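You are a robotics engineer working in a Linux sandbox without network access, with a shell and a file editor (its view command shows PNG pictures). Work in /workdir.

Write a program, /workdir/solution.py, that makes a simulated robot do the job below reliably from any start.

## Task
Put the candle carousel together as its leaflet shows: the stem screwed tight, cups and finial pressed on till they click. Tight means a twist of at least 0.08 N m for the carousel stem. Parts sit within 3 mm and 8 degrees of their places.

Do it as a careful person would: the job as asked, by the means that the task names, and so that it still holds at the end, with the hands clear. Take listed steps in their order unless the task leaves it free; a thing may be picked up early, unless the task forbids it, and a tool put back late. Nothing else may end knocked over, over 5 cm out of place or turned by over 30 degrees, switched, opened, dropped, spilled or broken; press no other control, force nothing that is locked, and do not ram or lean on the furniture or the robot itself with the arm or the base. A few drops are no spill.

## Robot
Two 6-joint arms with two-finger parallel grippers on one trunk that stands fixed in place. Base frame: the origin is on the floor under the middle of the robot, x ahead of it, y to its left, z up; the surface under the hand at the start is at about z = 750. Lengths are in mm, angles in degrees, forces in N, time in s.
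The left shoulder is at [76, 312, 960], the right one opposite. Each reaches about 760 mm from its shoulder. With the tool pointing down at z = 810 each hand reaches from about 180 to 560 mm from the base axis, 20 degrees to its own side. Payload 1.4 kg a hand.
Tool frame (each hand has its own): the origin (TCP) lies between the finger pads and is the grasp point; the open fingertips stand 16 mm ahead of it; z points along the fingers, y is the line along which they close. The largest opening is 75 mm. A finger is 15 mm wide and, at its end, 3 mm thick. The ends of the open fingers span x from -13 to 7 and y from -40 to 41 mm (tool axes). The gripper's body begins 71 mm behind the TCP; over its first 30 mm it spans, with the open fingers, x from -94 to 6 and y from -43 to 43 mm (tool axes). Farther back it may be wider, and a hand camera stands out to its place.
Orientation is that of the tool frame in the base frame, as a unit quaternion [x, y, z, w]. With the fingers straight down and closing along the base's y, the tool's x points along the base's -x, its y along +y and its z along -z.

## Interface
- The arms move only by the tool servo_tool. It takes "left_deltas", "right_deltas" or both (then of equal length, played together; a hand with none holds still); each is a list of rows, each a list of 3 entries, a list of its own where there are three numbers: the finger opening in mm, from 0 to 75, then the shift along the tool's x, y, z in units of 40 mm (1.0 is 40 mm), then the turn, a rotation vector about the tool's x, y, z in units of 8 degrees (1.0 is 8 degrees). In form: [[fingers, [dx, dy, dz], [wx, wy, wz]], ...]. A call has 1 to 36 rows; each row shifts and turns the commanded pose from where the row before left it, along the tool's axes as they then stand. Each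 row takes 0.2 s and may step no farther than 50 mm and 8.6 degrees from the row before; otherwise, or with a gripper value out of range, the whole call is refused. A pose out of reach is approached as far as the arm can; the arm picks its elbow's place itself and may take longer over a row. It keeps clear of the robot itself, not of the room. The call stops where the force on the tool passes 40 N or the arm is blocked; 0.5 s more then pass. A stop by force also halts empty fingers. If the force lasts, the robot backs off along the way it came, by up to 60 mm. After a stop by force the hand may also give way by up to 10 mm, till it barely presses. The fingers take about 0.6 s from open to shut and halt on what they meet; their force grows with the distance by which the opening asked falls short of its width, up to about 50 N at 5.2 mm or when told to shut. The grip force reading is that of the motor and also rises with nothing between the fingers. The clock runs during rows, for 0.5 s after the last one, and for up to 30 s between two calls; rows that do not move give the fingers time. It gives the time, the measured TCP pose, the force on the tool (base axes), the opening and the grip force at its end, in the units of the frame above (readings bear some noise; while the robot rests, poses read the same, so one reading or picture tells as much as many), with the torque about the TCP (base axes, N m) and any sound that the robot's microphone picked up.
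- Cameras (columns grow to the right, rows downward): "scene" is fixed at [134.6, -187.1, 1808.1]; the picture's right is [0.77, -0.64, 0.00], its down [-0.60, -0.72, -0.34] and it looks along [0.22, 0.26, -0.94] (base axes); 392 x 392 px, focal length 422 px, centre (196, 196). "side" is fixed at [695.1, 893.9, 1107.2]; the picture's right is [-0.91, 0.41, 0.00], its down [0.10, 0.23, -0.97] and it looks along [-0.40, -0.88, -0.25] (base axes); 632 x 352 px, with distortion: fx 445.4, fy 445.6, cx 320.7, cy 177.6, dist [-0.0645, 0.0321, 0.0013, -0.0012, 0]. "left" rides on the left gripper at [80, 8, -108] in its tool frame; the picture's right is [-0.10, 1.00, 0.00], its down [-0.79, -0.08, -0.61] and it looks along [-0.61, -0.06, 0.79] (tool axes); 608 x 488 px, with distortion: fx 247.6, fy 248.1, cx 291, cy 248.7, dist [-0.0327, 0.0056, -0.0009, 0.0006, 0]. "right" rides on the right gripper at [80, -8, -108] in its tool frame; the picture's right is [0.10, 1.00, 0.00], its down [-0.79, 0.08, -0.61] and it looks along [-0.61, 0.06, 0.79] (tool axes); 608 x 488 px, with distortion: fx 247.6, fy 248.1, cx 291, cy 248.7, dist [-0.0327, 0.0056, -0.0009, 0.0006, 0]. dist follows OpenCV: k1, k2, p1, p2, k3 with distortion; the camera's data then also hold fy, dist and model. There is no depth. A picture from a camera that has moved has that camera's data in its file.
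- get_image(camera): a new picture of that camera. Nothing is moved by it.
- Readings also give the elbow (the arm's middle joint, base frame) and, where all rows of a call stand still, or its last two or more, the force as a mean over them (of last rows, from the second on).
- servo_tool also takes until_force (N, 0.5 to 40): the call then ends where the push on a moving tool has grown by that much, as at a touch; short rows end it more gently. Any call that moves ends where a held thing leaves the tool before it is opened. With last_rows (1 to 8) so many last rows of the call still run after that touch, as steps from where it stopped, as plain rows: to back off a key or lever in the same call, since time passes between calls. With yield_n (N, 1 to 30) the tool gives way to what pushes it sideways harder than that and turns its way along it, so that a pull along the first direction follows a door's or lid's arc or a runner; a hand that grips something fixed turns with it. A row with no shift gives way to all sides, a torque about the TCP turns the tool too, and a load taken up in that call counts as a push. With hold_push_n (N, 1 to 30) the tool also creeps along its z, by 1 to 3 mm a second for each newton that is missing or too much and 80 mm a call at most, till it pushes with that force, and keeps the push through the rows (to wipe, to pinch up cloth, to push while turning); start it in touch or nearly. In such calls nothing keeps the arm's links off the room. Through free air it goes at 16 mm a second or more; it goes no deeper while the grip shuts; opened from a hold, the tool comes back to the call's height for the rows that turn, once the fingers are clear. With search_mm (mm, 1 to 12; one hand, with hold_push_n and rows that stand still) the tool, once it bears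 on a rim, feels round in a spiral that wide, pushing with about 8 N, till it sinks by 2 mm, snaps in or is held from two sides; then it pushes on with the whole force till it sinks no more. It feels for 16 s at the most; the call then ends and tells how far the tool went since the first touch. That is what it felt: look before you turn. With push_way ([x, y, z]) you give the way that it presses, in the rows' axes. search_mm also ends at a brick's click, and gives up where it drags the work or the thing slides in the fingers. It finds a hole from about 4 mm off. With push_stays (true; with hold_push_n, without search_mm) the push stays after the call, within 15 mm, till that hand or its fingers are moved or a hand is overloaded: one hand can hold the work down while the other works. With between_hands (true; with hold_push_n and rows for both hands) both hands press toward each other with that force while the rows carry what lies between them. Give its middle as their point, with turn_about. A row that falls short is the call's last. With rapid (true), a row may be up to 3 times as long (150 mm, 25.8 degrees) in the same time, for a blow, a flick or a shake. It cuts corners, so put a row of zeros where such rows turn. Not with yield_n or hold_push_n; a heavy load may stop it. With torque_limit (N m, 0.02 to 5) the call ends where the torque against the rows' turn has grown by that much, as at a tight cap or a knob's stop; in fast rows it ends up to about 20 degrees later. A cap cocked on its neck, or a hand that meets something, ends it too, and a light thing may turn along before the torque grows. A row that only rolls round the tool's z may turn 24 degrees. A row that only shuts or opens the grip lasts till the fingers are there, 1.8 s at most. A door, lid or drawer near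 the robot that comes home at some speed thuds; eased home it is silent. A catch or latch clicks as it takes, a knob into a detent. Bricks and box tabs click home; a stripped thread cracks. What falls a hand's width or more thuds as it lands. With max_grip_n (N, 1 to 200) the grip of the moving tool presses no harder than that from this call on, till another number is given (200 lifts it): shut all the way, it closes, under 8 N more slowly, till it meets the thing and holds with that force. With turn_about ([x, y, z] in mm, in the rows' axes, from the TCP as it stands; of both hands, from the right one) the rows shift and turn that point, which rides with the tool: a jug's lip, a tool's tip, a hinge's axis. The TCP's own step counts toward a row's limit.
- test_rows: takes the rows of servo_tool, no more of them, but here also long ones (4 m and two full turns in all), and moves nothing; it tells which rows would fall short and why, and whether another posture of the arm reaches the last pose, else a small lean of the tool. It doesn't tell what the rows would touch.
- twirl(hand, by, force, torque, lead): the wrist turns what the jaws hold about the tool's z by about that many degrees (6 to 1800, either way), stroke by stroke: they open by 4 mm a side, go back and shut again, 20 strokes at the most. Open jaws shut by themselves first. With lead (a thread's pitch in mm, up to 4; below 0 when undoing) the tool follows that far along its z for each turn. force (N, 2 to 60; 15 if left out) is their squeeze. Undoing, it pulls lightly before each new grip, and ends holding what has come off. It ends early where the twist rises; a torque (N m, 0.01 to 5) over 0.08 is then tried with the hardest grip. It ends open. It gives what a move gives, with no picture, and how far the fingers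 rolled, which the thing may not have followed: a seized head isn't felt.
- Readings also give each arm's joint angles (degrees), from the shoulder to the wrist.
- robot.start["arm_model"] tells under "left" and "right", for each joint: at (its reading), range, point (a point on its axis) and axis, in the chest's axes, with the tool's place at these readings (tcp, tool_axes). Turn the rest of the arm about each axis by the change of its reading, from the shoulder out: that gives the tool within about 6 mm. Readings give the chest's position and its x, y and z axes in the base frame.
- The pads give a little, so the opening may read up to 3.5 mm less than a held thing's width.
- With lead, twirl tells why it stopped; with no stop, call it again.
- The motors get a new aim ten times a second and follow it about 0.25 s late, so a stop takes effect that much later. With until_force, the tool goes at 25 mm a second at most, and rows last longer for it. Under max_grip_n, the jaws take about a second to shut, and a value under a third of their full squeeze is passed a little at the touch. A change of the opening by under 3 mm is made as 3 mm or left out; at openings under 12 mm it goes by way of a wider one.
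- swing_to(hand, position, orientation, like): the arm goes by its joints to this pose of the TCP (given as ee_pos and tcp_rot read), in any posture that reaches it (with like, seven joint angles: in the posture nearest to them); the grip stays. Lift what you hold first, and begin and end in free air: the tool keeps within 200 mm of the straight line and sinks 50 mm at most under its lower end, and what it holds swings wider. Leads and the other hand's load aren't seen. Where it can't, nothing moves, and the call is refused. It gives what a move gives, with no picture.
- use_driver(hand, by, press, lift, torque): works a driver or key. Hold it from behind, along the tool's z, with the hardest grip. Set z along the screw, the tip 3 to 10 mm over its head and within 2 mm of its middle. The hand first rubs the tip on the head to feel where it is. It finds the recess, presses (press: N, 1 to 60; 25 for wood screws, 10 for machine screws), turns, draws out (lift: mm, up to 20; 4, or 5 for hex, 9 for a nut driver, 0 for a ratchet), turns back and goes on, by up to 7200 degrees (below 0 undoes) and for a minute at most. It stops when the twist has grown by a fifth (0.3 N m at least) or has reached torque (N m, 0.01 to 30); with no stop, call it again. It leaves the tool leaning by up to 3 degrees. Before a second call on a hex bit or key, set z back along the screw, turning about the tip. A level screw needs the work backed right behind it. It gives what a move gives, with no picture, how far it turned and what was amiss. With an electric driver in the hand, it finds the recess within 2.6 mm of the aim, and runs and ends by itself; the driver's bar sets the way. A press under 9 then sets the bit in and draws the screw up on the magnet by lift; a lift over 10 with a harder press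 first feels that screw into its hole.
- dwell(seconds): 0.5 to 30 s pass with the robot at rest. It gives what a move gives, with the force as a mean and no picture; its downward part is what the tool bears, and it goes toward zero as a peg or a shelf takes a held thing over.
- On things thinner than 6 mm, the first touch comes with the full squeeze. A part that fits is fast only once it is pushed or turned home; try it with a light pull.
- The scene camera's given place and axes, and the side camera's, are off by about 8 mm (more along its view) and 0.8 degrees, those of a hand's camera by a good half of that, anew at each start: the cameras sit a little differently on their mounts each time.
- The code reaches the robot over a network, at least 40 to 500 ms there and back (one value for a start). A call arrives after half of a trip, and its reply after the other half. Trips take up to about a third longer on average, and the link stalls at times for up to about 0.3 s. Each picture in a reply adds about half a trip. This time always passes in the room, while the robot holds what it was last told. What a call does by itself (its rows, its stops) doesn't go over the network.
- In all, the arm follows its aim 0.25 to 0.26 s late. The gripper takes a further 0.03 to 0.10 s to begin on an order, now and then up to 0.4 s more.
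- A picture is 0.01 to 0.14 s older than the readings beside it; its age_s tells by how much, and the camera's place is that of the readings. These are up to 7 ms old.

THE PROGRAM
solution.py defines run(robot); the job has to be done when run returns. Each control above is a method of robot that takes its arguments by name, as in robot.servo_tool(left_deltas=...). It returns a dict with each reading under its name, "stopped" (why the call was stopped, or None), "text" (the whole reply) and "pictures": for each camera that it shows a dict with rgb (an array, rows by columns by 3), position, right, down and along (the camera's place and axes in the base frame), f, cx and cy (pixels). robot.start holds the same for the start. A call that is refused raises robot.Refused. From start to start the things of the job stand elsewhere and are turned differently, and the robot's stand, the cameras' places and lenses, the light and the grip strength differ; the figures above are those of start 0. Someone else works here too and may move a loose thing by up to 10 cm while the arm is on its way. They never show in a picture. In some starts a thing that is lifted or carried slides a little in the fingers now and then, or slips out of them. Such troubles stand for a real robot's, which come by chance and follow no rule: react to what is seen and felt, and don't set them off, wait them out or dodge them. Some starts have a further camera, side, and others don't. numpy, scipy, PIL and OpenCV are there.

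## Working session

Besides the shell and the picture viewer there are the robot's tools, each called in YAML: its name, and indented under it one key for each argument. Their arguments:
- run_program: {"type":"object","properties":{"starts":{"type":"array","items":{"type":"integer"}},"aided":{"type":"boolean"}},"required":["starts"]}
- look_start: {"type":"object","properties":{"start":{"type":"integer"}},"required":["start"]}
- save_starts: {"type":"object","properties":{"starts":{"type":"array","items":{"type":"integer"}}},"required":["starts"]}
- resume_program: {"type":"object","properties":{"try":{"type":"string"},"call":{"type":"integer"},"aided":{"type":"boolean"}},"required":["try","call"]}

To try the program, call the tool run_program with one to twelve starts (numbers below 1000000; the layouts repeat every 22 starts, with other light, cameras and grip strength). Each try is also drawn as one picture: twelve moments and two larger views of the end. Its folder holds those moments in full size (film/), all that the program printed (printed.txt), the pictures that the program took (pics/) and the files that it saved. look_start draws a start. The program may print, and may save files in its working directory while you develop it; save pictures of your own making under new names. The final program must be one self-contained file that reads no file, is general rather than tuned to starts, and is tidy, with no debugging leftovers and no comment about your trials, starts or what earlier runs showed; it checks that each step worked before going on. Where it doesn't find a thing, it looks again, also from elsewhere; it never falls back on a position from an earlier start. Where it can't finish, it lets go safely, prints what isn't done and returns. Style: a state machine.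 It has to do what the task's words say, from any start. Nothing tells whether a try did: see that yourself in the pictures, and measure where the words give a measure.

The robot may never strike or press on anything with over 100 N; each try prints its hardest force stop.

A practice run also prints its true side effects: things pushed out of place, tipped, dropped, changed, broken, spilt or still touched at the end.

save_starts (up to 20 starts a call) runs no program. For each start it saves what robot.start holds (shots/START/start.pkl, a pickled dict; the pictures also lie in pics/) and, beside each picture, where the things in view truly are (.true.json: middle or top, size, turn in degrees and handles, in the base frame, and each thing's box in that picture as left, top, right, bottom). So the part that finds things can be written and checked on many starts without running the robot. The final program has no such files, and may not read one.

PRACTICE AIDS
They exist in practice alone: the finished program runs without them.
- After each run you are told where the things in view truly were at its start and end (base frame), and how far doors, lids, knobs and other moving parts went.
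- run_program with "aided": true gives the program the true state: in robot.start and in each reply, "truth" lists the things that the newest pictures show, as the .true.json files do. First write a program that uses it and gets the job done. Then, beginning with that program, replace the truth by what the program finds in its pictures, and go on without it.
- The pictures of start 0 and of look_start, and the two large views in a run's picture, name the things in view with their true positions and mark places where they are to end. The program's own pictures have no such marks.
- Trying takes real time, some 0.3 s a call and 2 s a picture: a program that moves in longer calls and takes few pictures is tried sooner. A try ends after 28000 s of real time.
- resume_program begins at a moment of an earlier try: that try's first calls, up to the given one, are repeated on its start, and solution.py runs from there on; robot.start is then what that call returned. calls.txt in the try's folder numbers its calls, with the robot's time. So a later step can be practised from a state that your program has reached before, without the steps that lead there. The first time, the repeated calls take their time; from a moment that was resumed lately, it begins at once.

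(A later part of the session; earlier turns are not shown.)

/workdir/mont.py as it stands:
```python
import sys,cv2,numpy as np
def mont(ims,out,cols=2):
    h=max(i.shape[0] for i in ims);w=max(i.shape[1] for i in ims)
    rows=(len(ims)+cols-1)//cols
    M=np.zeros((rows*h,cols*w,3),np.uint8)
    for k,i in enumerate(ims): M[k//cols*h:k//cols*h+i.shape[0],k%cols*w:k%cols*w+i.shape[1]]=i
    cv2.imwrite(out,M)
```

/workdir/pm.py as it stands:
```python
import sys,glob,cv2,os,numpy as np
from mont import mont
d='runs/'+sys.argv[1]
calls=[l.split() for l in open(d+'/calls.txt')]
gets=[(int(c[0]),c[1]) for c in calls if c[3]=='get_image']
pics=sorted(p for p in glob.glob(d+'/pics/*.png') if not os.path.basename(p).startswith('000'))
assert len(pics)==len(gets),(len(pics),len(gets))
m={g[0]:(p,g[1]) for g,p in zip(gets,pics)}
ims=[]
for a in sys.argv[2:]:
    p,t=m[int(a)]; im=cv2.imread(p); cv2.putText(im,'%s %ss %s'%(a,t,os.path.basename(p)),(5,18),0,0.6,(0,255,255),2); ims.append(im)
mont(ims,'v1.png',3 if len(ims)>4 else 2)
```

run_program:
  starts: [134,135,136,137,138,139,140,141,142,143,144]

```text
start 134: the program ran to its end; ended at 1850 s after 814 calls; force stops 0; side effects: none; picture: runs/050_start134/film.png
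truly, at the start (base frame, mm): carousel plinth middle [484.0, 50.0, 766.0], turned -90.0 degrees; carousel candle middle [422.0, 325.0, 798.0], turned 90.0 degrees; carousel candle middle [512.0, 325.0, 798.0], turned 90.0 degrees; carousel candle middle [422.0, 375.0, 798.0], turned 90.0 degrees; carousel candle middle [512.0, 375.0, 798.0], turned 90.0 degrees; wooden fir tree middle [507.0, -275.0, 795.0], turned -90.0 degrees; wooden fir tree middle [427.0, -225.0, 795.0], turned -90.0 degrees; vane wheel middle [467.0, -145.0, 776.0], turned -90.0 degrees; candle cup middle [429.0, 161.0, 765.0], turned 57.0 degrees; candle cup middle [492.0, 191.0, 780.0], turned 171.0 degrees; candle cup middle [427.0, 270.0, 780.0], turned 90.0 degrees; candle cup middle [507.0, 270.0, 780.0], turned 90.0 degrees; carousel stem middle [427.0, -275.0, 836.0], turned -90.0 degrees; finial middle [371.0, -253.0, 758.0], turned 169.0 degrees; trimmings board middle [467.0, -195.0, 762.0], turned -180.0 degrees; candle board middle [467.0, 295.0, 767.0], turned 0.0 degrees
truly, at the end (base frame, mm): carousel plinth middle [529.0, 75.0, 766.0], turned -59.0 degrees; carousel candle middle [595.0, 59.0, 815.0], turned 55.0 degrees; carousel candle middle [464.0, 91.0, 815.0], turned 53.0 degrees; carousel candle middle [545.0, 141.0, 815.0], turned 42.0 degrees; carousel candle middle [514.0, 9.0, 815.0], turned 63.0 degrees; wooden fir tree middle [566.0, 15.0, 799.0], turned 36.0 degrees; wooden fir tree middle [492.0, 135.0, 799.0], turned -10.0 degrees; vane wheel middle [530.0, 75.0, 891.0], turned -58.0 degrees; candle cup middle [463.0, 91.0, 784.0], turned 151.0 degrees; candle cup middle [595.0, 59.0, 784.0], turned -146.0 degrees; candle cup middle [545.0, 141.0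, 784.0], turned -67.0 degrees; candle cup middle [513.0, 9.0, 784.0], turned -49.0 degrees; carousel stem middle [529.0, 75.0, 841.0], turned 33.0 degrees; finial middle [529.0, 75.0, 917.0], turned -173.0 degrees; candle board middle [467.0, 295.0, 767.0], turned 0.0 degrees; trimmings board middle [467.0, -195.0, 762.0], turned -180.0 degrees
The stem is tight after 1488 degrees, at a twist of 0.32 N m.
Fitted: stem
Fitted: cup
Fitted: cup
Fitted: cup
grasp: the fingers have missed the cup
Fitted: cup
Fitted: tree
Fitted: tree
Fitted: candle
aim: the plinth is not where it was
Fitted: candle
Fitted: candle
Fitted: candle
Fitted: vane wheel
Fitted: finial
The carousel is put together.

start 135: the program ran to its end; ended at 1884 s after 872 calls; force stops 0; side effects: none; picture: runs/050_start135/film.png
truly, at the start (base frame, mm): carousel plinth middle [515.0, 104.0, 766.0], turned -95.0 degrees; carousel candle middle [422.0, 375.0, 798.0], turned 90.0 degrees; carousel candle middle [512.0, 375.0, 798.0], turned 90.0 degrees; carousel candle middle [422.0, 425.0, 798.0], turned 90.0 degrees; carousel candle middle [512.0, 425.0, 798.0], turned 90.0 degrees; wooden fir tree middle [507.0, -225.0, 795.0], turned -90.0 degrees; wooden fir tree middle [427.0, -175.0, 795.0], turned -90.0 degrees; vane wheel middle [467.0, -95.0, 776.0], turned -90.0 degrees; candle cup middle [394.0, 264.0, 780.0], turned 86.0 degrees; candle cup middle [507.0, 260.0, 780.0], turned 90.0 degrees; candle cup middle [427.0, 320.0, 780.0], turned 90.0 degrees; candle cup middle [481.0, 314.0, 780.0], turned -121.0 degrees; carousel stem middle [427.0, -225.0, 836.0], turned -90.0 degrees; finial middle [507.0, -175.0, 781.0], turned -90.0 degrees; candle board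 middle [467.0, 345.0, 767.0], turned 0.0 degrees; trimmings board middle [467.0, -145.0, 762.0], turned -180.0 degrees
truly, at the end (base frame, mm): carousel plinth middle [512.0, 105.0, 766.0], turned -99.0 degrees; carousel candle middle [567.0, 146.0, 815.0], turned 31.0 degrees; carousel candle middle [457.0, 66.0, 815.0], turned -69.0 degrees; carousel candle middle [472.0, 160.0, 815.0], turned 171.0 degrees; carousel candle middle [552.0, 51.0, 815.0], turned 21.0 degrees; wooden fir tree middle [502.0, 36.0, 799.0], turned -59.0 degrees; wooden fir tree middle [523.0, 174.0, 799.0], turned -59.0 degrees; vane wheel middle [513.0, 105.0, 891.0], turned -104.0 degrees; candle cup middle [567.0, 145.0, 784.0], turned -109.0 degrees; candle cup middle [552.0, 50.0, 784.0], turned 85.0 degrees; candle cup middle [472.0, 160.0, 784.0], turned -110.0 degrees; candle cup middle [457.0, 65.0, 784.0], turned -133.0 degrees; carousel stem middle [512.0, 105.0, 841.0], turned -38.0 degrees; finial middle [512.0, 105.0, 917.0], turned -69.0 degrees; candle board middle [467.0, 345.0, 767.0], turned 0.0 degrees; trimmings board middle [467.0, -145.0, 762.0], turned 180.0 degrees
The stem is tight after 1488 degrees, at a twist of 0.18 N m.
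Fitted: stem
Fitted: cup
Fitted: cup
Fitted: cup
Fitted: cup
Fitted: tree
Fitted: tree
Fitted: candle
Fitted: candle
Fitted: candle
Fitted: candle
Fitted: vane wheel
Fitted: finial
The carousel is put together.

start 136: the program ran to its end; ended at 2168 s after 868 calls; force stops 0; side effects: none; picture: runs/050_start136/film.png
truly, at the start (base frame, mm): carousel plinth middle [491.0, 97.0, 766.0], turned -90.0 degrees; carousel candle middle [422.0, 375.0, 798.0], turned 90.0 degrees; carousel candle middle [512.0, 375.0, 798.0], turned 90.0 degrees; carousel candle middle [422.0, 425.0, 798.0], turned 90.0 degrees; carousel candle middle [512.0, 425.0, 798.0], turned 90.0 degrees; wooden fir tree middle [469.0, -216.0, 795.0], turned -97.0 degrees; wooden fir tree middle [427.0, -175.0, 795.0], turned -90.0 degrees; vane wheel middle [467.0, -95.0, 776.0], turned -90.0 degrees; candle cup middle [396.0, 220.0, 766.0], turned -177.0 degrees; candle cup middle [507.0, 260.0, 780.0], turned 90.0 degrees; candle cup middle [372.0, 312.0, 765.0], turned 77.0 degrees; candle cup middle [509.0, 307.0, 780.0], turned -97.0 degrees; carousel stem middle [427.0, -225.0, 836.0], turned -90.0 degrees; finial middle [621.0, -211.0, 758.0], turned 0.0 degrees; candle board middle [467.0, 345.0, 767.0], turned 0.0 degrees; blue gym shorts middle [370.0, 798.0, 785.0], its own corners (two of the hem, then the upper outer ends) [[401.0, 841.0, 755.0], [303.0, 821.0, 755.0], [304.0, 859.0, 774.0], [380.0, 908.0, 756.0]], the middle of its top edge [284.0, 796.0, 807.0], 21% lying open
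truly, at the end (base frame, mm): carousel plinth middle [490.0, 99.0, 766.0], turned -94.0 degrees; carousel candle middle [541.0, 143.0, 815.0], turned 36.0 degrees; carousel candle middle [445.0, 149.0, 815.0], turned 56.0 degrees; carousel candle middle [438.0, 54.0, 815.0], turned -4.0 degrees; carousel candle middle [535.0, 47.0, 815.0], turned 45.0 degrees; wooden fir tree middle [485.0, 29.0, 799.0], turned -60.0 degrees; wooden fir tree middle [494.0, 168.0, 799.0], turned -55.0 degrees; vane wheel middle [490.0, 99.0, 891.0], turned -92.0 degrees; candle cup middle [439.0, 54.0, 784.0], turned -116.0 degrees; candle cup middle [534.0, 48.0, 784.0], turned 58.0 degrees; candle cup middle [445.0, 150.0, 784.0], turned 133.0 degrees; candle cup middle [541.0, 143.0, 784.0], turned 90.0 degrees; carousel stem middle [490.0, 99.0, 841.0], turned -53.0 degrees; finial middle [490.0, 99.0, 917.0], turned -132.0 degrees; candle board middle [467.0, 345.0, 767.0], turned 0.0 degrees; trimmings board middle [467.0, -145.0, 762.0], turned -180.0 degrees
The stem is tight after 1476 degrees, at a twist of 0.40 N m.
Fitted: stem
Fitted: cup
Fitted: cup
Fitted: cup
Fitted: cup
Fitted: tree
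Fitted: tree
Fitted: candle
Fitted: candle
Fitted: candle
Fitted: candle
Fitted: vane wheel
grasp: stopped in row 8 (right hand): the held thing left the tool; the commanded pose is now the measured one
Fitted: finial
The carousel is put together.

start 137: the program ran to its end; ended at 2106 s after 848 calls; force stops 0; side effects: none; picture: runs/050_start137/film.png
truly, at the start (base frame, mm): carousel plinth middle [484.0, 100.0, 766.0], turned -90.0 degrees; carousel candle middle [428.0, 375.0, 798.0], turned 88.0 degrees; carousel candle middle [518.0, 372.0, 798.0], turned 88.0 degrees; carousel candle middle [429.0, 425.0, 798.0], turned 88.0 degrees; carousel candle middle [519.0, 422.0, 798.0], turned 88.0 degrees; wooden fir tree middle [522.0, -169.0, 795.0], turned -98.0 degrees; wooden fir tree middle [427.0, -175.0, 795.0], turned -90.0 degrees; vane wheel middle [467.0, -77.0, 776.0], turned -14.0 degrees; candle cup middle [404.0, 242.0, 780.0], turned 67.0 degrees; candle cup middle [476.0, 218.0, 766.0], turned 9.0 degrees; candle cup middle [400.0, 309.0, 780.0], turned -176.0 degrees; candle cup middle [486.0, 328.0, 780.0], turned 130.0 degrees; carousel stem middle [427.0, -225.0, 836.0], turned -90.0 degrees; finial middle [465.0, -187.0, 774.0], turned 35.0 degrees; candle board middle [472.0, 344.0, 767.0], turned -2.0 degrees; trimmings board middle [467.0, -145.0, 762.0], turned -180.0 degrees
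truly, at the end (base frame, mm): carousel plinth middle [481.0, 100.0, 766.0], turned -95.0 degrees; carousel candle middle [430.0, 56.0, 815.0], turned -17.0 degrees; carousel candle middle [526.0, 48.0, 815.0], turned 53.0 degrees; carousel candle middle [437.0, 152.0, 815.0], turned 93.0 degrees; carousel candle middle [533.0, 144.0, 815.0], turned 33.0 degrees; wooden fir tree middle [476.0, 30.0, 799.0], turned -84.0 degrees; wooden fir tree middle [487.0, 169.0, 799.0], turned -57.0 degrees; vane wheel middle [482.0, 99.0, 891.0], turned -29.0 degrees; candle cup middle [437.0, 151.0, 784.0], turned 71.0 degrees; candle cup middle [430.0, 56.0, 784.0], turned 87.0 degrees; candle cup middle [533.0, 144.0, 784.0], turned -12.0 degrees; candle cup middle [525.0, 48.0, 784.0], turned 73.0 degrees; carousel stem middle [481.0, 100.0, 841.0], turned -30.0 degrees; finial middle [481.0, 100.0, 917.0], turned 159.0 degrees; candle board middle [472.0, 344.0, 767.0], turned -2.0 degrees; trimmings board middle [467.0, -145.0, 762.0], turned 180.0 degrees
The stem is tight after 1464 degrees, at a twist of 0.35 N m.
Fitted: stem
Fitted: cup
Fitted: cup
Fitted: cup
Fitted: cup
Fitted: tree
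Fitted: tree
Fitted: candle
Fitted: candle
Fitted: candle
Fitted: candle
Fitted: vane wheel
Fitted: finial
The carousel is put together.

start 138: the program ran to its end; ended at 1979 s after 922 calls; force stops 0; side effects: none; picture: runs/050_start138/film.png
truly, at the start (base frame, mm): carousel plinth middle [483.0, 44.0, 766.0], turned -91.0 degrees; carousel candle middle [472.0, 325.0, 798.0], turned 90.0 degrees; carousel candle middle [562.0, 325.0, 798.0], turned 90.0 degrees; carousel candle middle [472.0, 375.0, 798.0], turned 90.0 degrees; carousel candle middle [562.0, 375.0, 798.0], turned 90.0 degrees; wooden fir tree middle [557.0, -275.0, 795.0], turned -90.0 degrees; wooden fir tree middle [477.0, -225.0, 795.0], turned -90.0 degrees; vane wheel middle [517.0, -145.0, 776.0], turned -90.0 degrees; candle cup middle [506.0, 212.0, 780.0], turned 135.0 degrees; candle cup middle [448.0, 219.0, 780.0], turned 9.0 degrees; candle cup middle [453.0, 280.0, 780.0], turned 41.0 degrees; candle cup middle [557.0, 270.0, 780.0], turned 90.0 degrees; carousel stem middle [477.0, -275.0, 836.0], turned -90.0 degrees; finial middle [615.0, -245.0, 758.0], turned -41.0 degrees; candle board middle [517.0, 295.0, 767.0], turned 0.0 degrees; blue gym shorts middle [420.0, 748.0, 785.0], its own corners (two of the hem, then the upper outer ends) [[451.0, 791.0, 755.0], [353.0, 771.0, 755.0], [354.0, 809.0, 774.0], [430.0, 858.0, 756.0]], the middle of its top edge [334.0, 746.0, 807.0], 21% lying open
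truly, at the end (base frame, mm): carousel plinth middle [480.0, 42.0, 766.0], turned -94.0 degrees; carousel candle middle [525.0, -10.0, 815.0], turned 45.0 degrees; carousel candle middle [436.0, 92.0, 815.0], turned 56.0 degrees; carousel candle middle [429.0, -4.0, 815.0], turned 54.0 degrees; carousel candle middle [531.0, 86.0, 815.0], turned 56.0 degrees; wooden fir tree middle [476.0, -28.0, 799.0], turned -45.0 degrees; wooden fir tree middle [485.0, 111.0, 799.0], turned -85.0 degrees; vane wheel middle [480.0, 42.0, 891.0], turned -65.0 degrees; candle cup middle [525.0, -9.0, 784.0], turned 132.0 degrees; candle cup middle [435.0, 93.0, 784.0], turned 9.0 degrees; candle cup middle [531.0, 86.0, 784.0], turned -145.0 degrees; candle cup middle [429.0, -3.0, 784.0], turned 96.0 degrees; carousel stem middle [480.0, 42.0, 841.0], turned -6.0 degrees; finial middle [480.0, 42.0, 917.0], turned 0.0 degrees; candle board middle [517.0, 295.0, 767.0], turned 0.0 degrees; trimmings board middle [517.0, -195.0, 762.0], turned -180.0 degrees
The stem is tight after 1464 degrees, at a twist of 0.28 N m.
Fitted: stem
Fitted: cup
Fitted: cup
Fitted: cup
Fitted: cup
Fitted: tree
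Fitted: tree
Fitted: candle
Fitted: candle
Fitted: candle
Fitted: candle
Fitted: vane wheel
Fitted: finial
The carousel is put together.

start 139: the program ran to its end; ended at 2470 s after 1031 calls; force stops 0; side effects: none; picture: runs/050_start139/film.png
truly, at the start (base frame, mm): carousel plinth middle [500.0, 94.0, 766.0], turned -89.0 degrees; carousel candle middle [425.0, 379.0, 798.0], turned 92.0 degrees; carousel candle middle [515.0, 382.0, 798.0], turned 92.0 degrees; carousel candle middle [423.0, 429.0, 798.0], turned 92.0 degrees; carousel candle middle [513.0, 432.0, 798.0], turned 92.0 degrees; wooden fir tree middle [583.0, -145.0, 763.0], turned -103.0 degrees; wooden fir tree middle [427.0, -175.0, 795.0], turned -90.0 degrees; vane wheel middle [467.0, -95.0, 776.0], turned -90.0 degrees; candle cup middle [416.0, 223.0, 766.0], turned -2.0 degrees; candle cup middle [488.0, 214.0, 764.0], turned 126.0 degrees; candle cup middle [456.0, 330.0, 780.0], turned 90.0 degrees; candle cup middle [511.0, 327.0, 780.0], turned 92.0 degrees; carousel stem middle [427.0, -225.0, 836.0], turned -90.0 degrees; finial middle [471.0, -188.0, 774.0], turned 56.0 degrees; candle board middle [470.0, 351.0, 767.0], turned 2.0 degrees; trimmings board middle [467.0, -145.0, 762.0], turned -180.0 degrees
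truly, at the end (base frame, mm): carousel plinth middle [516.0, 146.0, 766.0], turned -105.0 degrees; carousel candle middle [482.0, 205.0, 815.0], turned 178.0 degrees; carousel candle middle [457.0, 113.0, 815.0], turned -122.0 degrees; carousel candle middle [550.0, 87.0, 815.0], turned 108.0 degrees; carousel candle middle [575.0, 180.0, 815.0], turned 17.0 degrees; wooden fir tree middle [498.0, 79.0, 799.0], turned -145.0 degrees; wooden fir tree middle [535.0, 214.0, 799.0], turned -45.0 degrees; vane wheel middle [516.0, 145.0, 891.0], turned -81.0 degrees; candle cup middle [483.0, 205.0, 784.0], turned 41.0 degrees; candle cup middle [457.0, 112.0, 784.0], turned -59.0 degrees; candle cup middle [575.0, 179.0, 784.0], turned -116.0 degrees; candle cup middle [550.0, 87.0, 784.0], turned 57.0 degrees; carousel stem middle [516.0, 146.0, 841.0], turned -34.0 degrees; finial middle [516.0, 146.0, 917.0], turned 140.0 degrees; candle board middle [471.0, 353.0, 767.0], turned 2.0 degrees; trimmings board middle [467.0, -145.0, 762.0], turned 180.0 degrees
The stem is tight after 1488 degrees, at a twist of 0.17 N m.
Fitted: stem
Fitted: cup
Fitted: cup
carry: no free way for the left arm
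Fitted: cup
Fitted: cup
lay: the tree is not seen in the fingers
lay: the tree is not seen in the fingers
lay: the tree is not seen in the fingers
lay: the tree is not seen in the fingers
lay: the tree is not seen in the fingers
lay: the tree is not seen in the fingers
Fitted: tree
enter: the plinth is not where it was
Fitted: tree
Fitted: candle
Fitted: candle
Fitted: candle
Fitted: candle
Fitted: vane wheel
Fitted: finial
The carousel is put together.

start 140: the program ran to its end; ended at 1942 s after 770 calls; force stops 0; side effects: none; picture: runs/050_start140/film.png
truly, at the start (base frame, mm): carousel plinth middle [522.0, -52.0, 766.0], turned -83.0 degrees; carousel candle middle [422.0, 225.0, 798.0], turned 90.0 degrees; carousel candle middle [512.0, 225.0, 798.0], turned 90.0 degrees; carousel candle middle [422.0, 275.0, 798.0], turned 90.0 degrees; carousel candle middle [512.0, 275.0, 798.0], turned 90.0 degrees; wooden fir tree middle [536.0, -341.0, 795.0], turned -175.0 degrees; wooden fir tree middle [427.0, -325.0, 795.0], turned -90.0 degrees; vane wheel middle [431.0, -235.0, 776.0], turned 178.0 degrees; candle cup middle [418.0, 90.0, 780.0], turned 73.0 degrees; candle cup middle [480.0, 103.0, 780.0], turned -156.0 degrees; candle cup middle [427.0, 170.0, 780.0], turned 90.0 degrees; candle cup middle [507.0, 170.0, 780.0], turned 90.0 degrees; carousel stem middle [427.0, -375.0, 836.0], turned -90.0 degrees; finial middle [542.0, -249.0, 774.0], turned -144.0 degrees; blue gym shorts middle [370.0, 648.0, 785.0], its own corners (two of the hem, then the upper outer ends) [[401.0, 691.0, 755.0], [303.0, 671.0, 755.0], [304.0, 709.0, 774.0], [380.0, 758.0, 756.0]], the middle of its top edge [284.0, 646.0, 807.0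], 21% lying open; shallow washing basket middle [360.0, 640.0, 772.0], turned 0.0 degrees
truly, at the end (base frame, mm): carousel plinth middle [521.0, -51.0, 766.0], turned -85.0 degrees; carousel candle middle [573.0, -94.0, 815.0], turned 86.0 degrees; carousel candle middle [565.0, 1.0, 815.0], turned 57.0 degrees; carousel candle middle [469.0, -8.0, 815.0], turned 96.0 degrees; carousel candle middle [478.0, -104.0, 815.0], turned 57.0 degrees; wooden fir tree middle [515.0, 19.0, 799.0], turned 92.0 degrees; wooden fir tree middle [528.0, -121.0, 799.0], turned -64.0 degrees; vane wheel middle [522.0, -51.0, 891.0], turned -134.0 degrees; candle cup middle [573.0, -95.0, 784.0], turned 68.0 degrees; candle cup middle [564.0, 1.0, 784.0], turned -170.0 degrees; candle cup middle [469.0, -8.0, 784.0], turned -91.0 degrees; candle cup middle [478.0, -104.0, 784.0], turned 65.0 degrees; carousel stem middle [521.0, -51.0, 841.0], turned -5.0 degrees; finial middle [521.0, -51.0, 917.0], turned -172.0 degrees; trimmings board middle [467.0, -295.0, 762.0], turned -180.0 degrees; blue gym shorts middle [370.0, 648.0, 785.0], its own corners (two of the hem, then the upper outer ends) [[401.0, 691.0, 755.0], [303.0, 671.0, 755.0], [304.0, 709.0, 774.0], [380.0, 758.0, 756.0]], the middle of its top edge [284.0, 646.0, 807.0], 21% lying open
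The stem is tight after 1500 degrees, at a twist of 0.22 N m.
Fitted: stem
Fitted: cup
Fitted: cup
Fitted: cup
Fitted: cup
Fitted: tree
Fitted: tree
Fitted: candle
Fitted: candle
Fitted: candle
Fitted: candle
Fitted: vane wheel
Fitted: finial
The carousel is put together.

start 141: the program ran to its end; ended at 1916 s after 834 calls; force stops 0; side effects: none; picture: runs/050_start141/film.png
truly, at the start (base frame, mm): carousel plinth middle [484.0, 50.0, 766.0], turned -90.0 degrees; carousel candle middle [422.0, 325.0, 798.0], turned 90.0 degrees; carousel candle middle [512.0, 325.0, 798.0], turned 90.0 degrees; carousel candle middle [422.0, 375.0, 798.0], turned 90.0 degrees; carousel candle middle [512.0, 375.0, 798.0], turned 90.0 degrees; wooden fir tree middle [477.0, -272.0, 795.0], turned -7.0 degrees; wooden fir tree middle [427.0, -225.0, 795.0], turned -90.0 degrees; vane wheel middle [467.0, -145.0, 776.0], turned -90.0 degrees; candle cup middle [394.0, 207.0, 780.0], turned -84.0 degrees; candle cup middle [396.0, 258.0, 780.0], turned 179.0 degrees; candle cup middle [457.0, 285.0, 780.0], turned 157.0 degrees; candle cup middle [447.0, 208.0, 780.0], turned 122.0 degrees; carousel stem middle [427.0, -275.0, 836.0], turned -90.0 degrees; finial middle [565.0, -132.0, 758.0], turned 26.0 degrees; trimmings board middle [467.0, -195.0, 762.0], turned -180.0 degrees; candle board middle [467.0, 295.0, 767.0], turned 0.0 degrees
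truly, at the end (base frame, mm): carousel plinth middle [482.0, 52.0, 766.0], turned -95.0 degrees; carousel candle middle [534.0, 97.0, 815.0], turned 47.0 degrees; carousel candle middle [439.0, 104.0, 815.0], turned 59.0 degrees; carousel candle middle [526.0, 1.0, 815.0], turned 6.0 degrees; carousel candle middle [430.0, 8.0, 815.0], turned -7.0 degrees; wooden fir tree middle [477.0, -18.0, 799.0], turned 40.0 degrees; wooden fir tree middle [488.0, 121.0, 799.0], turned -73.0 degrees; vane wheel middle [483.0, 52.0, 891.0], turned -96.0 degrees; candle cup middle [526.0, 0.0, 784.0], turned -83.0 degrees; candle cup middle [534.0, 96.0, 784.0], turned -159.0 degrees; candle cup middle [431.0, 8.0, 784.0], turned 143.0 degrees; candle cup middle [438.0, 104.0, 784.0], turned 129.0 degrees; carousel stem middle [482.0, 52.0, 841.0], turned -13.0 degrees; finial middle [482.0, 52.0, 917.0], turned 86.0 degrees; candle board middle [467.0, 295.0, 767.0], turned 0.0 degrees; trimmings board middle [467.0, -195.0, 762.0], turned 180.0 degrees
The stem is tight after 1476 degrees, at a twist of 0.22 N m.
Fitted: stem
Fitted: cup
Fitted: cup
Fitted: cup
Fitted: cup
Fitted: tree
Fitted: tree
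Fitted: candle
Fitted: candle
Fitted: candle
Fitted: candle
grasp: stopped in row 8 (left hand): the held thing left the tool; the commanded pose is now the measured one
Fitted: vane wheel
Fitted: finial
The carousel is put together.

start 142: the program ran to its end; ended at 1787 s after 771 calls; force stops 0; side effects: none; picture: runs/050_start142/film.png
truly, at the start (base frame, mm): carousel plinth middle [463.0, 49.0, 766.0], turned 95.0 degrees; carousel candle middle [472.0, 325.0, 798.0], turned 90.0 degrees; carousel candle middle [562.0, 325.0, 798.0], turned 90.0 degrees; carousel candle middle [472.0, 375.0, 798.0], turned 90.0 degrees; carousel candle middle [562.0, 375.0, 798.0], turned 90.0 degrees; wooden fir tree middle [381.0, -205.0, 763.0], turned -85.0 degrees; wooden fir tree middle [384.0, -106.0, 763.0], turned 100.0 degrees; vane wheel middle [517.0, -145.0, 776.0], turned -90.0 degrees; candle cup middle [445.0, 244.0, 780.0], turned -169.0 degrees; candle cup middle [528.0, 216.0, 780.0], turned -146.0 degrees; candle cup middle [505.0, 278.0, 780.0], turned -120.0 degrees; candle cup middle [557.0, 270.0, 780.0], turned 90.0 degrees; carousel stem middle [477.0, -275.0, 836.0], turned -90.0 degrees; finial middle [557.0, -225.0, 781.0], turned -90.0 degrees; blue gym shorts middle [420.0, 748.0, 785.0], its own corners (two of the hem, then the upper outer ends) [[451.0, 791.0, 755.0], [353.0, 771.0, 755.0], [354.0, 809.0, 774.0], [430.0, 858.0, 756.0]], the middle of its top edge [334.0, 746.0, 807.0], 21% lying open; shallow washing basket middle [410.0, 740.0, 772.0], turned 0.0 degrees
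truly, at the end (base frame, mm): carousel plinth middle [463.0, 48.0, 766.0], turned 94.0 degrees; carousel candle middle [514.0, 4.0, 815.0], turned 94.0 degrees; carousel candle middle [411.0, 92.0, 815.0], turned 65.0 degrees; carousel candle middle [507.0, 99.0, 815.0], turned 35.0 degrees; carousel candle middle [418.0, -4.0, 815.0], turned 43.0 degrees; wooden fir tree middle [458.0, 118.0, 799.0], turned 45.0 degrees; wooden fir tree middle [468.0, -22.0, 799.0], turned -113.0 degrees; vane wheel middle [463.0, 47.0, 891.0], turned -91.0 degrees; candle cup middle [514.0, 4.0, 784.0], turned -175.0 degrees; candle cup middle [418.0, -3.0, 784.0], turned 128.0 degrees; candle cup middle [507.0, 99.0, 784.0], turned 62.0 degrees; candle cup middle [411.0, 92.0, 784.0], turned -104.0 degrees; carousel stem middle [463.0, 48.0, 841.0], turned -26.0 degrees; finial middle [463.0, 48.0, 917.0], turned -84.0 degrees; candle board middle [517.0, 295.0, 767.0], turned 0.0 degrees; trimmings board middle [517.0, -195.0, 762.0], turned 180.0 degrees
The stem is tight after 1512 degrees, at a twist of 0.26 N m.
Fitted: stem
Fitted: cup
Fitted: cup
Fitted: cup
Fitted: cup
Fitted: tree
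Fitted: tree
Fitted: candle
Fitted: candle
Fitted: candle
Fitted: candle
Fitted: vane wheel
Fitted: finial
The carousel is put together.

start 143: the program ran to its end; ended at 1757 s after 785 calls; force stops 0; side effects: none; picture: runs/050_start143/film.png
truly, at the start (base frame, mm): carousel plinth middle [468.0, 94.0, 766.0], turned 87.0 degrees; carousel candle middle [422.0, 375.0, 798.0], turned 90.0 degrees; carousel candle middle [512.0, 375.0, 798.0], turned 90.0 degrees; carousel candle middle [422.0, 425.0, 798.0], turned 90.0 degrees; carousel candle middle [512.0, 425.0, 798.0], turned 90.0 degrees; wooden fir tree middle [507.0, -225.0, 795.0], turned -90.0 degrees; wooden fir tree middle [427.0, -175.0, 795.0], turned -90.0 degrees; vane wheel middle [467.0, -95.0, 776.0], turned -90.0 degrees; candle cup middle [393.0, 256.0, 780.0], turned -40.0 degrees; candle cup middle [507.0, 260.0, 780.0], turned 90.0 degrees; candle cup middle [377.0, 330.0, 766.0], turned -94.0 degrees; candle cup middle [501.0, 332.0, 780.0], turned 48.0 degrees; carousel stem middle [427.0, -225.0, 836.0], turned -90.0 degrees; finial middle [507.0, -175.0, 781.0], turned -90.0 degrees; candle board middle [467.0, 345.0, 767.0], turned 0.0 degrees; trimmings board middle [467.0, -145.0, 762.0], turned -180.0 degrees
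truly, at the end (base frame, mm): carousel plinth middle [467.0, 95.0, 766.0], turned 84.0 degrees; carousel candle middle [510.0, 42.0, 815.0], turned 73.0 degrees; carousel candle middle [415.0, 52.0, 815.0], turned 23.0 degrees; carousel candle middle [519.0, 137.0, 815.0], turned 34.0 degrees; carousel candle middle [425.0, 147.0, 815.0], turned 54.0 degrees; wooden fir tree middle [461.0, 25.0, 799.0], turned -47.0 degrees; wooden fir tree middle [475.0, 164.0, 799.0], turned -97.0 degrees; vane wheel middle [468.0, 95.0, 891.0], turned -47.0 degrees; candle cup middle [520.0, 137.0, 784.0], turned 18.0 degrees; candle cup middle [510.0, 42.0, 784.0], turned 54.0 degrees; candle cup middle [415.0, 52.0, 784.0], turned 123.0 degrees; candle cup middle [425.0, 147.0, 784.0], turned -148.0 degrees; carousel stem middle [467.0, 95.0, 841.0], turned -46.0 degrees; finial middle [467.0, 95.0, 917.0], turned -79.0 degrees; candle board middle [467.0, 345.0, 767.0], turned 0.0 degrees; trimmings board middle [467.0, -145.0, 762.0], turned 180.0 degrees
The stem is tight after 1500 degrees, at a twist of 0.17 N m.
Fitted: stem
Fitted: cup
Fitted: cup
Fitted: cup
Fitted: cup
Fitted: tree
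Fitted: tree
Fitted: candle
Fitted: candle
Fitted: candle
Fitted: candle
Fitted: vane wheel
Fitted: finial
The carousel is put together.

start 144: the program ran to its end; ended at 2100 s after 852 calls; force stops 0; side effects: none; picture: runs/050_start144/film.png
truly, at the start (base frame, mm): carousel plinth middle [553.0, -59.0, 766.0], turned -90.0 degrees; carousel candle middle [472.0, 225.0, 798.0], turned 90.0 degrees; carousel candle middle [562.0, 225.0, 798.0], turned 90.0 degrees; carousel candle middle [472.0, 275.0, 798.0], turned 90.0 degrees; carousel candle middle [562.0, 275.0, 798.0], turned 90.0 degrees; wooden fir tree middle [383.0, -210.0, 763.0], turned -86.0 degrees; wooden fir tree middle [396.0, -314.0, 763.0], turned -81.0 degrees; vane wheel middle [542.0, -243.0, 776.0], turned 2.0 degrees; candle cup middle [504.0, 61.0, 765.0], turned 173.0 degrees; candle cup middle [563.0, 117.0, 780.0], turned -95.0 degrees; candle cup middle [451.0, 182.0, 780.0], turned -51.0 degrees; candle cup middle [557.0, 170.0, 780.0], turned 90.0 degrees; carousel stem middle [477.0, -375.0, 836.0], turned -90.0 degrees; finial middle [603.0, -337.0, 758.0], turned -148.0 degrees; trimmings board middle [517.0, -295.0, 762.0], turned -180.0 degrees; blue gym shorts middle [420.0, 648.0, 785.0], its own corners (two of the hem, then the upper outer ends) [[451.0, 691.0, 755.0], [353.0, 671.0, 755.0], [354.0, 709.0, 774.0], [430.0, 758.0, 756.0]], the middle of its top edge [334.0, 646.0, 807.0], 21% lying open
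truly, at the end (base frame, mm): carousel plinth middle [552.0, -60.0, 766.0], turned -92.0 degrees; carousel candle middle [601.0, -14.0, 815.0], turned 43.0 degrees; carousel candle middle [506.0, -10.0, 815.0], turned 75.0 degrees; carousel candle middle [598.0, -109.0, 815.0], turned 93.0 degrees; carousel candle middle [503.0, -107.0, 815.0], turned 35.0 degrees; wooden fir tree middle [555.0, 9.0, 799.0], turned 33.0 degrees; wooden fir tree middle [549.0, -130.0, 799.0], turned -121.0 degrees; vane wheel middle [552.0, -60.0, 891.0], turned -8.0 degrees; candle cup middle [502.0, -106.0, 784.0], turned -105.0 degrees; candle cup middle [602.0, -14.0, 784.0], turned -154.0 degrees; candle cup middle [598.0, -110.0, 784.0], turned -75.0 degrees; candle cup middle [506.0, -10.0, 784.0], turned 52.0 degrees; carousel stem middle [552.0, -60.0, 841.0], turned -35.0 degrees; finial middle [552.0, -60.0, 917.0], turned -90.0 degrees; trimmings board middle [517.0, -295.0, 762.0], turned 180.0 degrees; blue gym shorts middle [420.0, 648.0, 785.0], its own corners (two of the hem, then the upper outer ends) [[451.0, 691.0, 755.0], [353.0, 671.0, 755.0], [354.0, 709.0, 774.0], [430.0, 758.0, 756.0]], the middle of its top edge [334.0, 646.0, 807.0], 21% lying open
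The stem is tight after 1488 degrees, at a twist of 0.32 N m.
Fitted: stem
Fitted: cup
Fitted: cup
Fitted: cup
Fitted: cup
Fitted: tree
Fitted: tree
Fitted: candle
Fitted: candle
Fitted: candle
Fitted: candle
Fitted: vane wheel
Fitted: finial
The carousel is put together.
```

```bash
cd /workdir; md5sum solution.py final_v2.py; for s in 134 139; do ls runs/050_start$s; grep get_image runs/050_start$s/calls.txt | awk '{printf "%s ",$1}'; echo; done
```

```text
df8b0ecc3514d6afff4d86f548a43bfc  solution.py
df8b0ecc3514d6afff4d86f548a43bfc  final_v2.py
calls.txt
film
film.png
pics
printed.txt
solution.py
4 6 8 10 12 14 16 19 21 23 25 27 29 31 34 37 47 48 54 55 57 58 60 65 74 78 83 87 96 101 105 109 118 122 128 133 137 141 145 149 153 157 161 166 175 179 182 186 190 195 198 202 206 210 214 218 221 226 229 233 236 240 243 247 256 261 265 267 269 271 273 277 285 287 289 291 293 298 301 303 305 307 308 309 315 317 325 326 333 334 343 345 356 357 367 368 378 381 392 393 399 400 409 411 428 431 441 442 451 452 462 464 473 474 480 481 484 485 489 490 493 495 512 513 521 522 525 526 530 531 535 537 551 552 554 555 565 566 569 570 574 575 579 581 592 593 597 605 606 616 617 620 621 623 624 630 631 634 635 639 640 644 646 655 656 664 665 668 669 673 674 679 681 690 691 699 700 703 704 708 709 713 715 724 725 727 728 741 742 745 746 750 751 754 756 776 778 790 791 800 801 810 813 
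calls.txt
film
film.png
pics
printed.txt
solution.py
3 5 7 9 11 13 15 18 20 22 24 26 28 30 32 35 37 39 41 43 45 47 49 51 53 56 58 61 64 73 74 84 85 88 89 94 95 97 102 113 117 129 134 141 145 155 160 165 169 172 176 182 186 189 194 198 202 206 210 214 218 221 226 229 233 236 240 243 247 250 254 257 262 269 273 278 282 285 290 293 297 301 303 305 307 309 313 316 318 320 322 324 329 332 334 336 338 339 340 346 348 359 360 367 368 376 378 389 390 399 400 403 404 406 407 414 415 424 426 438 439 446 447 456 459 476 479 488 489 495 496 499 500 502 503 508 509 518 520 536 537 545 546 548 549 552 553 556 557 560 561 566 571 576 581 586 591 596 609 611 627 628 639 640 643 644 654 655 658 659 663 664 668 670 682 692 694 706 707 714 715 719 727 728 741 742 745 746 750 751 755 757 770 771 781 782 785 786 790 791 794 796 806 807 820 821 824 825 827 828 842 843 845 846 849 850 854 855 859 861 870 871 877 878 881 882 886 887 890 892 908 909 911 912 919 920 923 924 928 929 932 934 946 947 952 953 956 957 961 962 965 967 978 997 1000 1009 1010 1016 1017 1026 1029 
```

View /workdir/runs/050_start134/film.png

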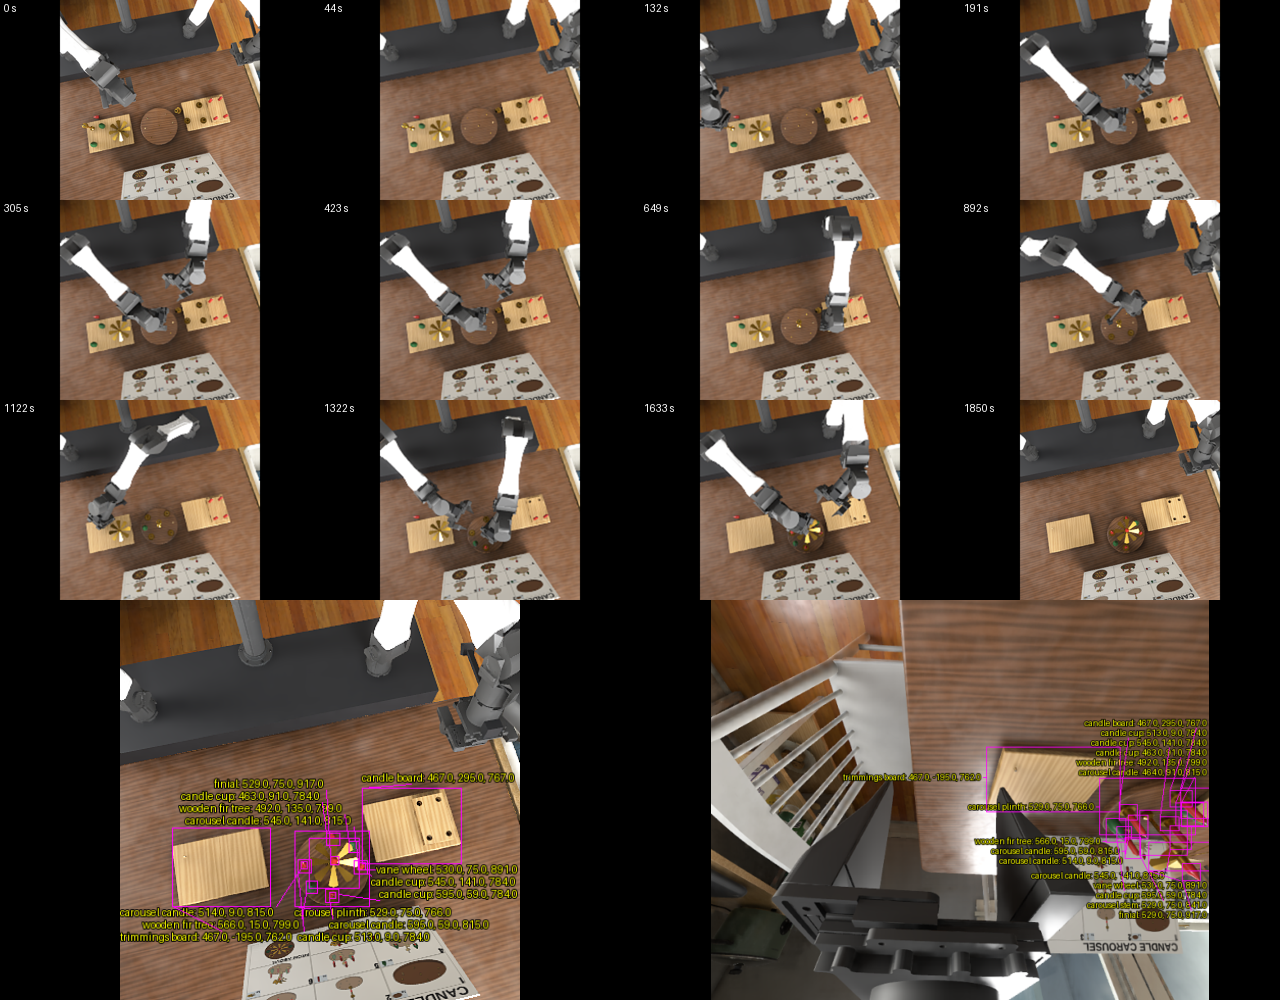

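View /workdir/runs/050_start139/film.png

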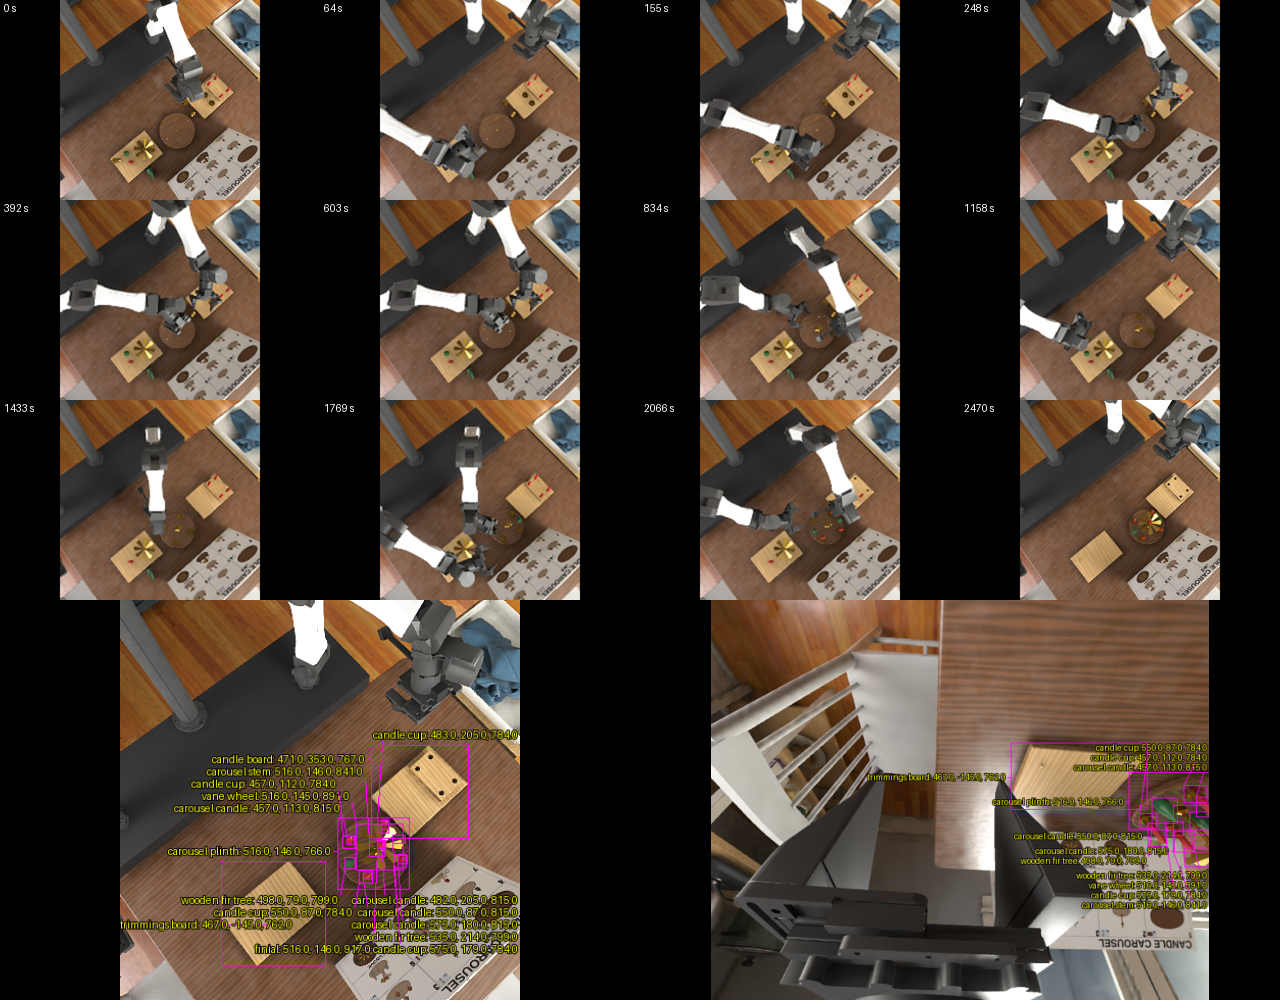

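```bash
cd /workdir; python pm.py 050_start134 574 575 581 592 593 597; cp v1.png v2.png; python pm.py 050_start139 566 591 596 694 706 707 714 715 719; sed -n 572,598p runs/050_start134/calls.txt | tr '\n' ';'; echo; sed -n 690,720p runs/050_start139/calls.txt | tr '\n' ';'
```

```text
572 1263.3 s servo_tool;573 1265.9 s servo_tool;574 1265.9 s get_image;575 1266.3 s get_image;576 1280.3 s servo_tool;577 1281.2 s swing_to;578 1286.8 s servo_tool;579 1286.9 s get_image;580 1295.5 s servo_tool;581 1295.5 s get_image;582 1298.1 s servo_tool;583 1299.0 s servo_tool;584 1301.2 s servo_tool;585 1302.2 s servo_tool;586 1303.2 s servo_tool;587 1304.1 s servo_tool;588 1306.3 s servo_tool;589 1308.9 s servo_tool;590 1312.9 s servo_tool;591 1322.0 s servo_tool;592 1322.1 s get_image;593 1322.4 s get_image;594 1325.4 s servo_tool;595 1329.9 s servo_tool;596 1334.7 s servo_tool;597 1334.7 s get_image;598 1345.5 s servo_tool;
690 1634.6 s servo_tool;691 1641.5 s servo_tool;692 1641.8 s get_image;693 1645.5 s servo_tool;694 1645.7 s get_image;695 1648.2 s servo_tool;696 1650.7 s servo_tool;697 1652.1 s servo_tool;698 1653.2 s servo_tool;699 1654.3 s servo_tool;700 1655.4 s servo_tool;701 1656.5 s servo_tool;702 1658.8 s servo_tool;703 1661.5 s servo_tool;704 1668.8 s servo_tool;705 1680.5 s servo_tool;706 1680.7 s get_image;707 1681.1 s get_image;708 1683.2 s servo_tool;709 1684.3 s servo_tool;710 1685.4 s servo_tool;711 1686.5 s servo_tool;712 1689.0 s servo_tool;713 1693.1 s servo_tool;714 1693.3 s get_image;715 1693.8 s get_image;716 1697.1 s servo_tool;717 1703.0 s servo_tool;718 1708.9 s servo_tool;719 1709.1 s get_image;720 1719.6 s servo_tool;
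```

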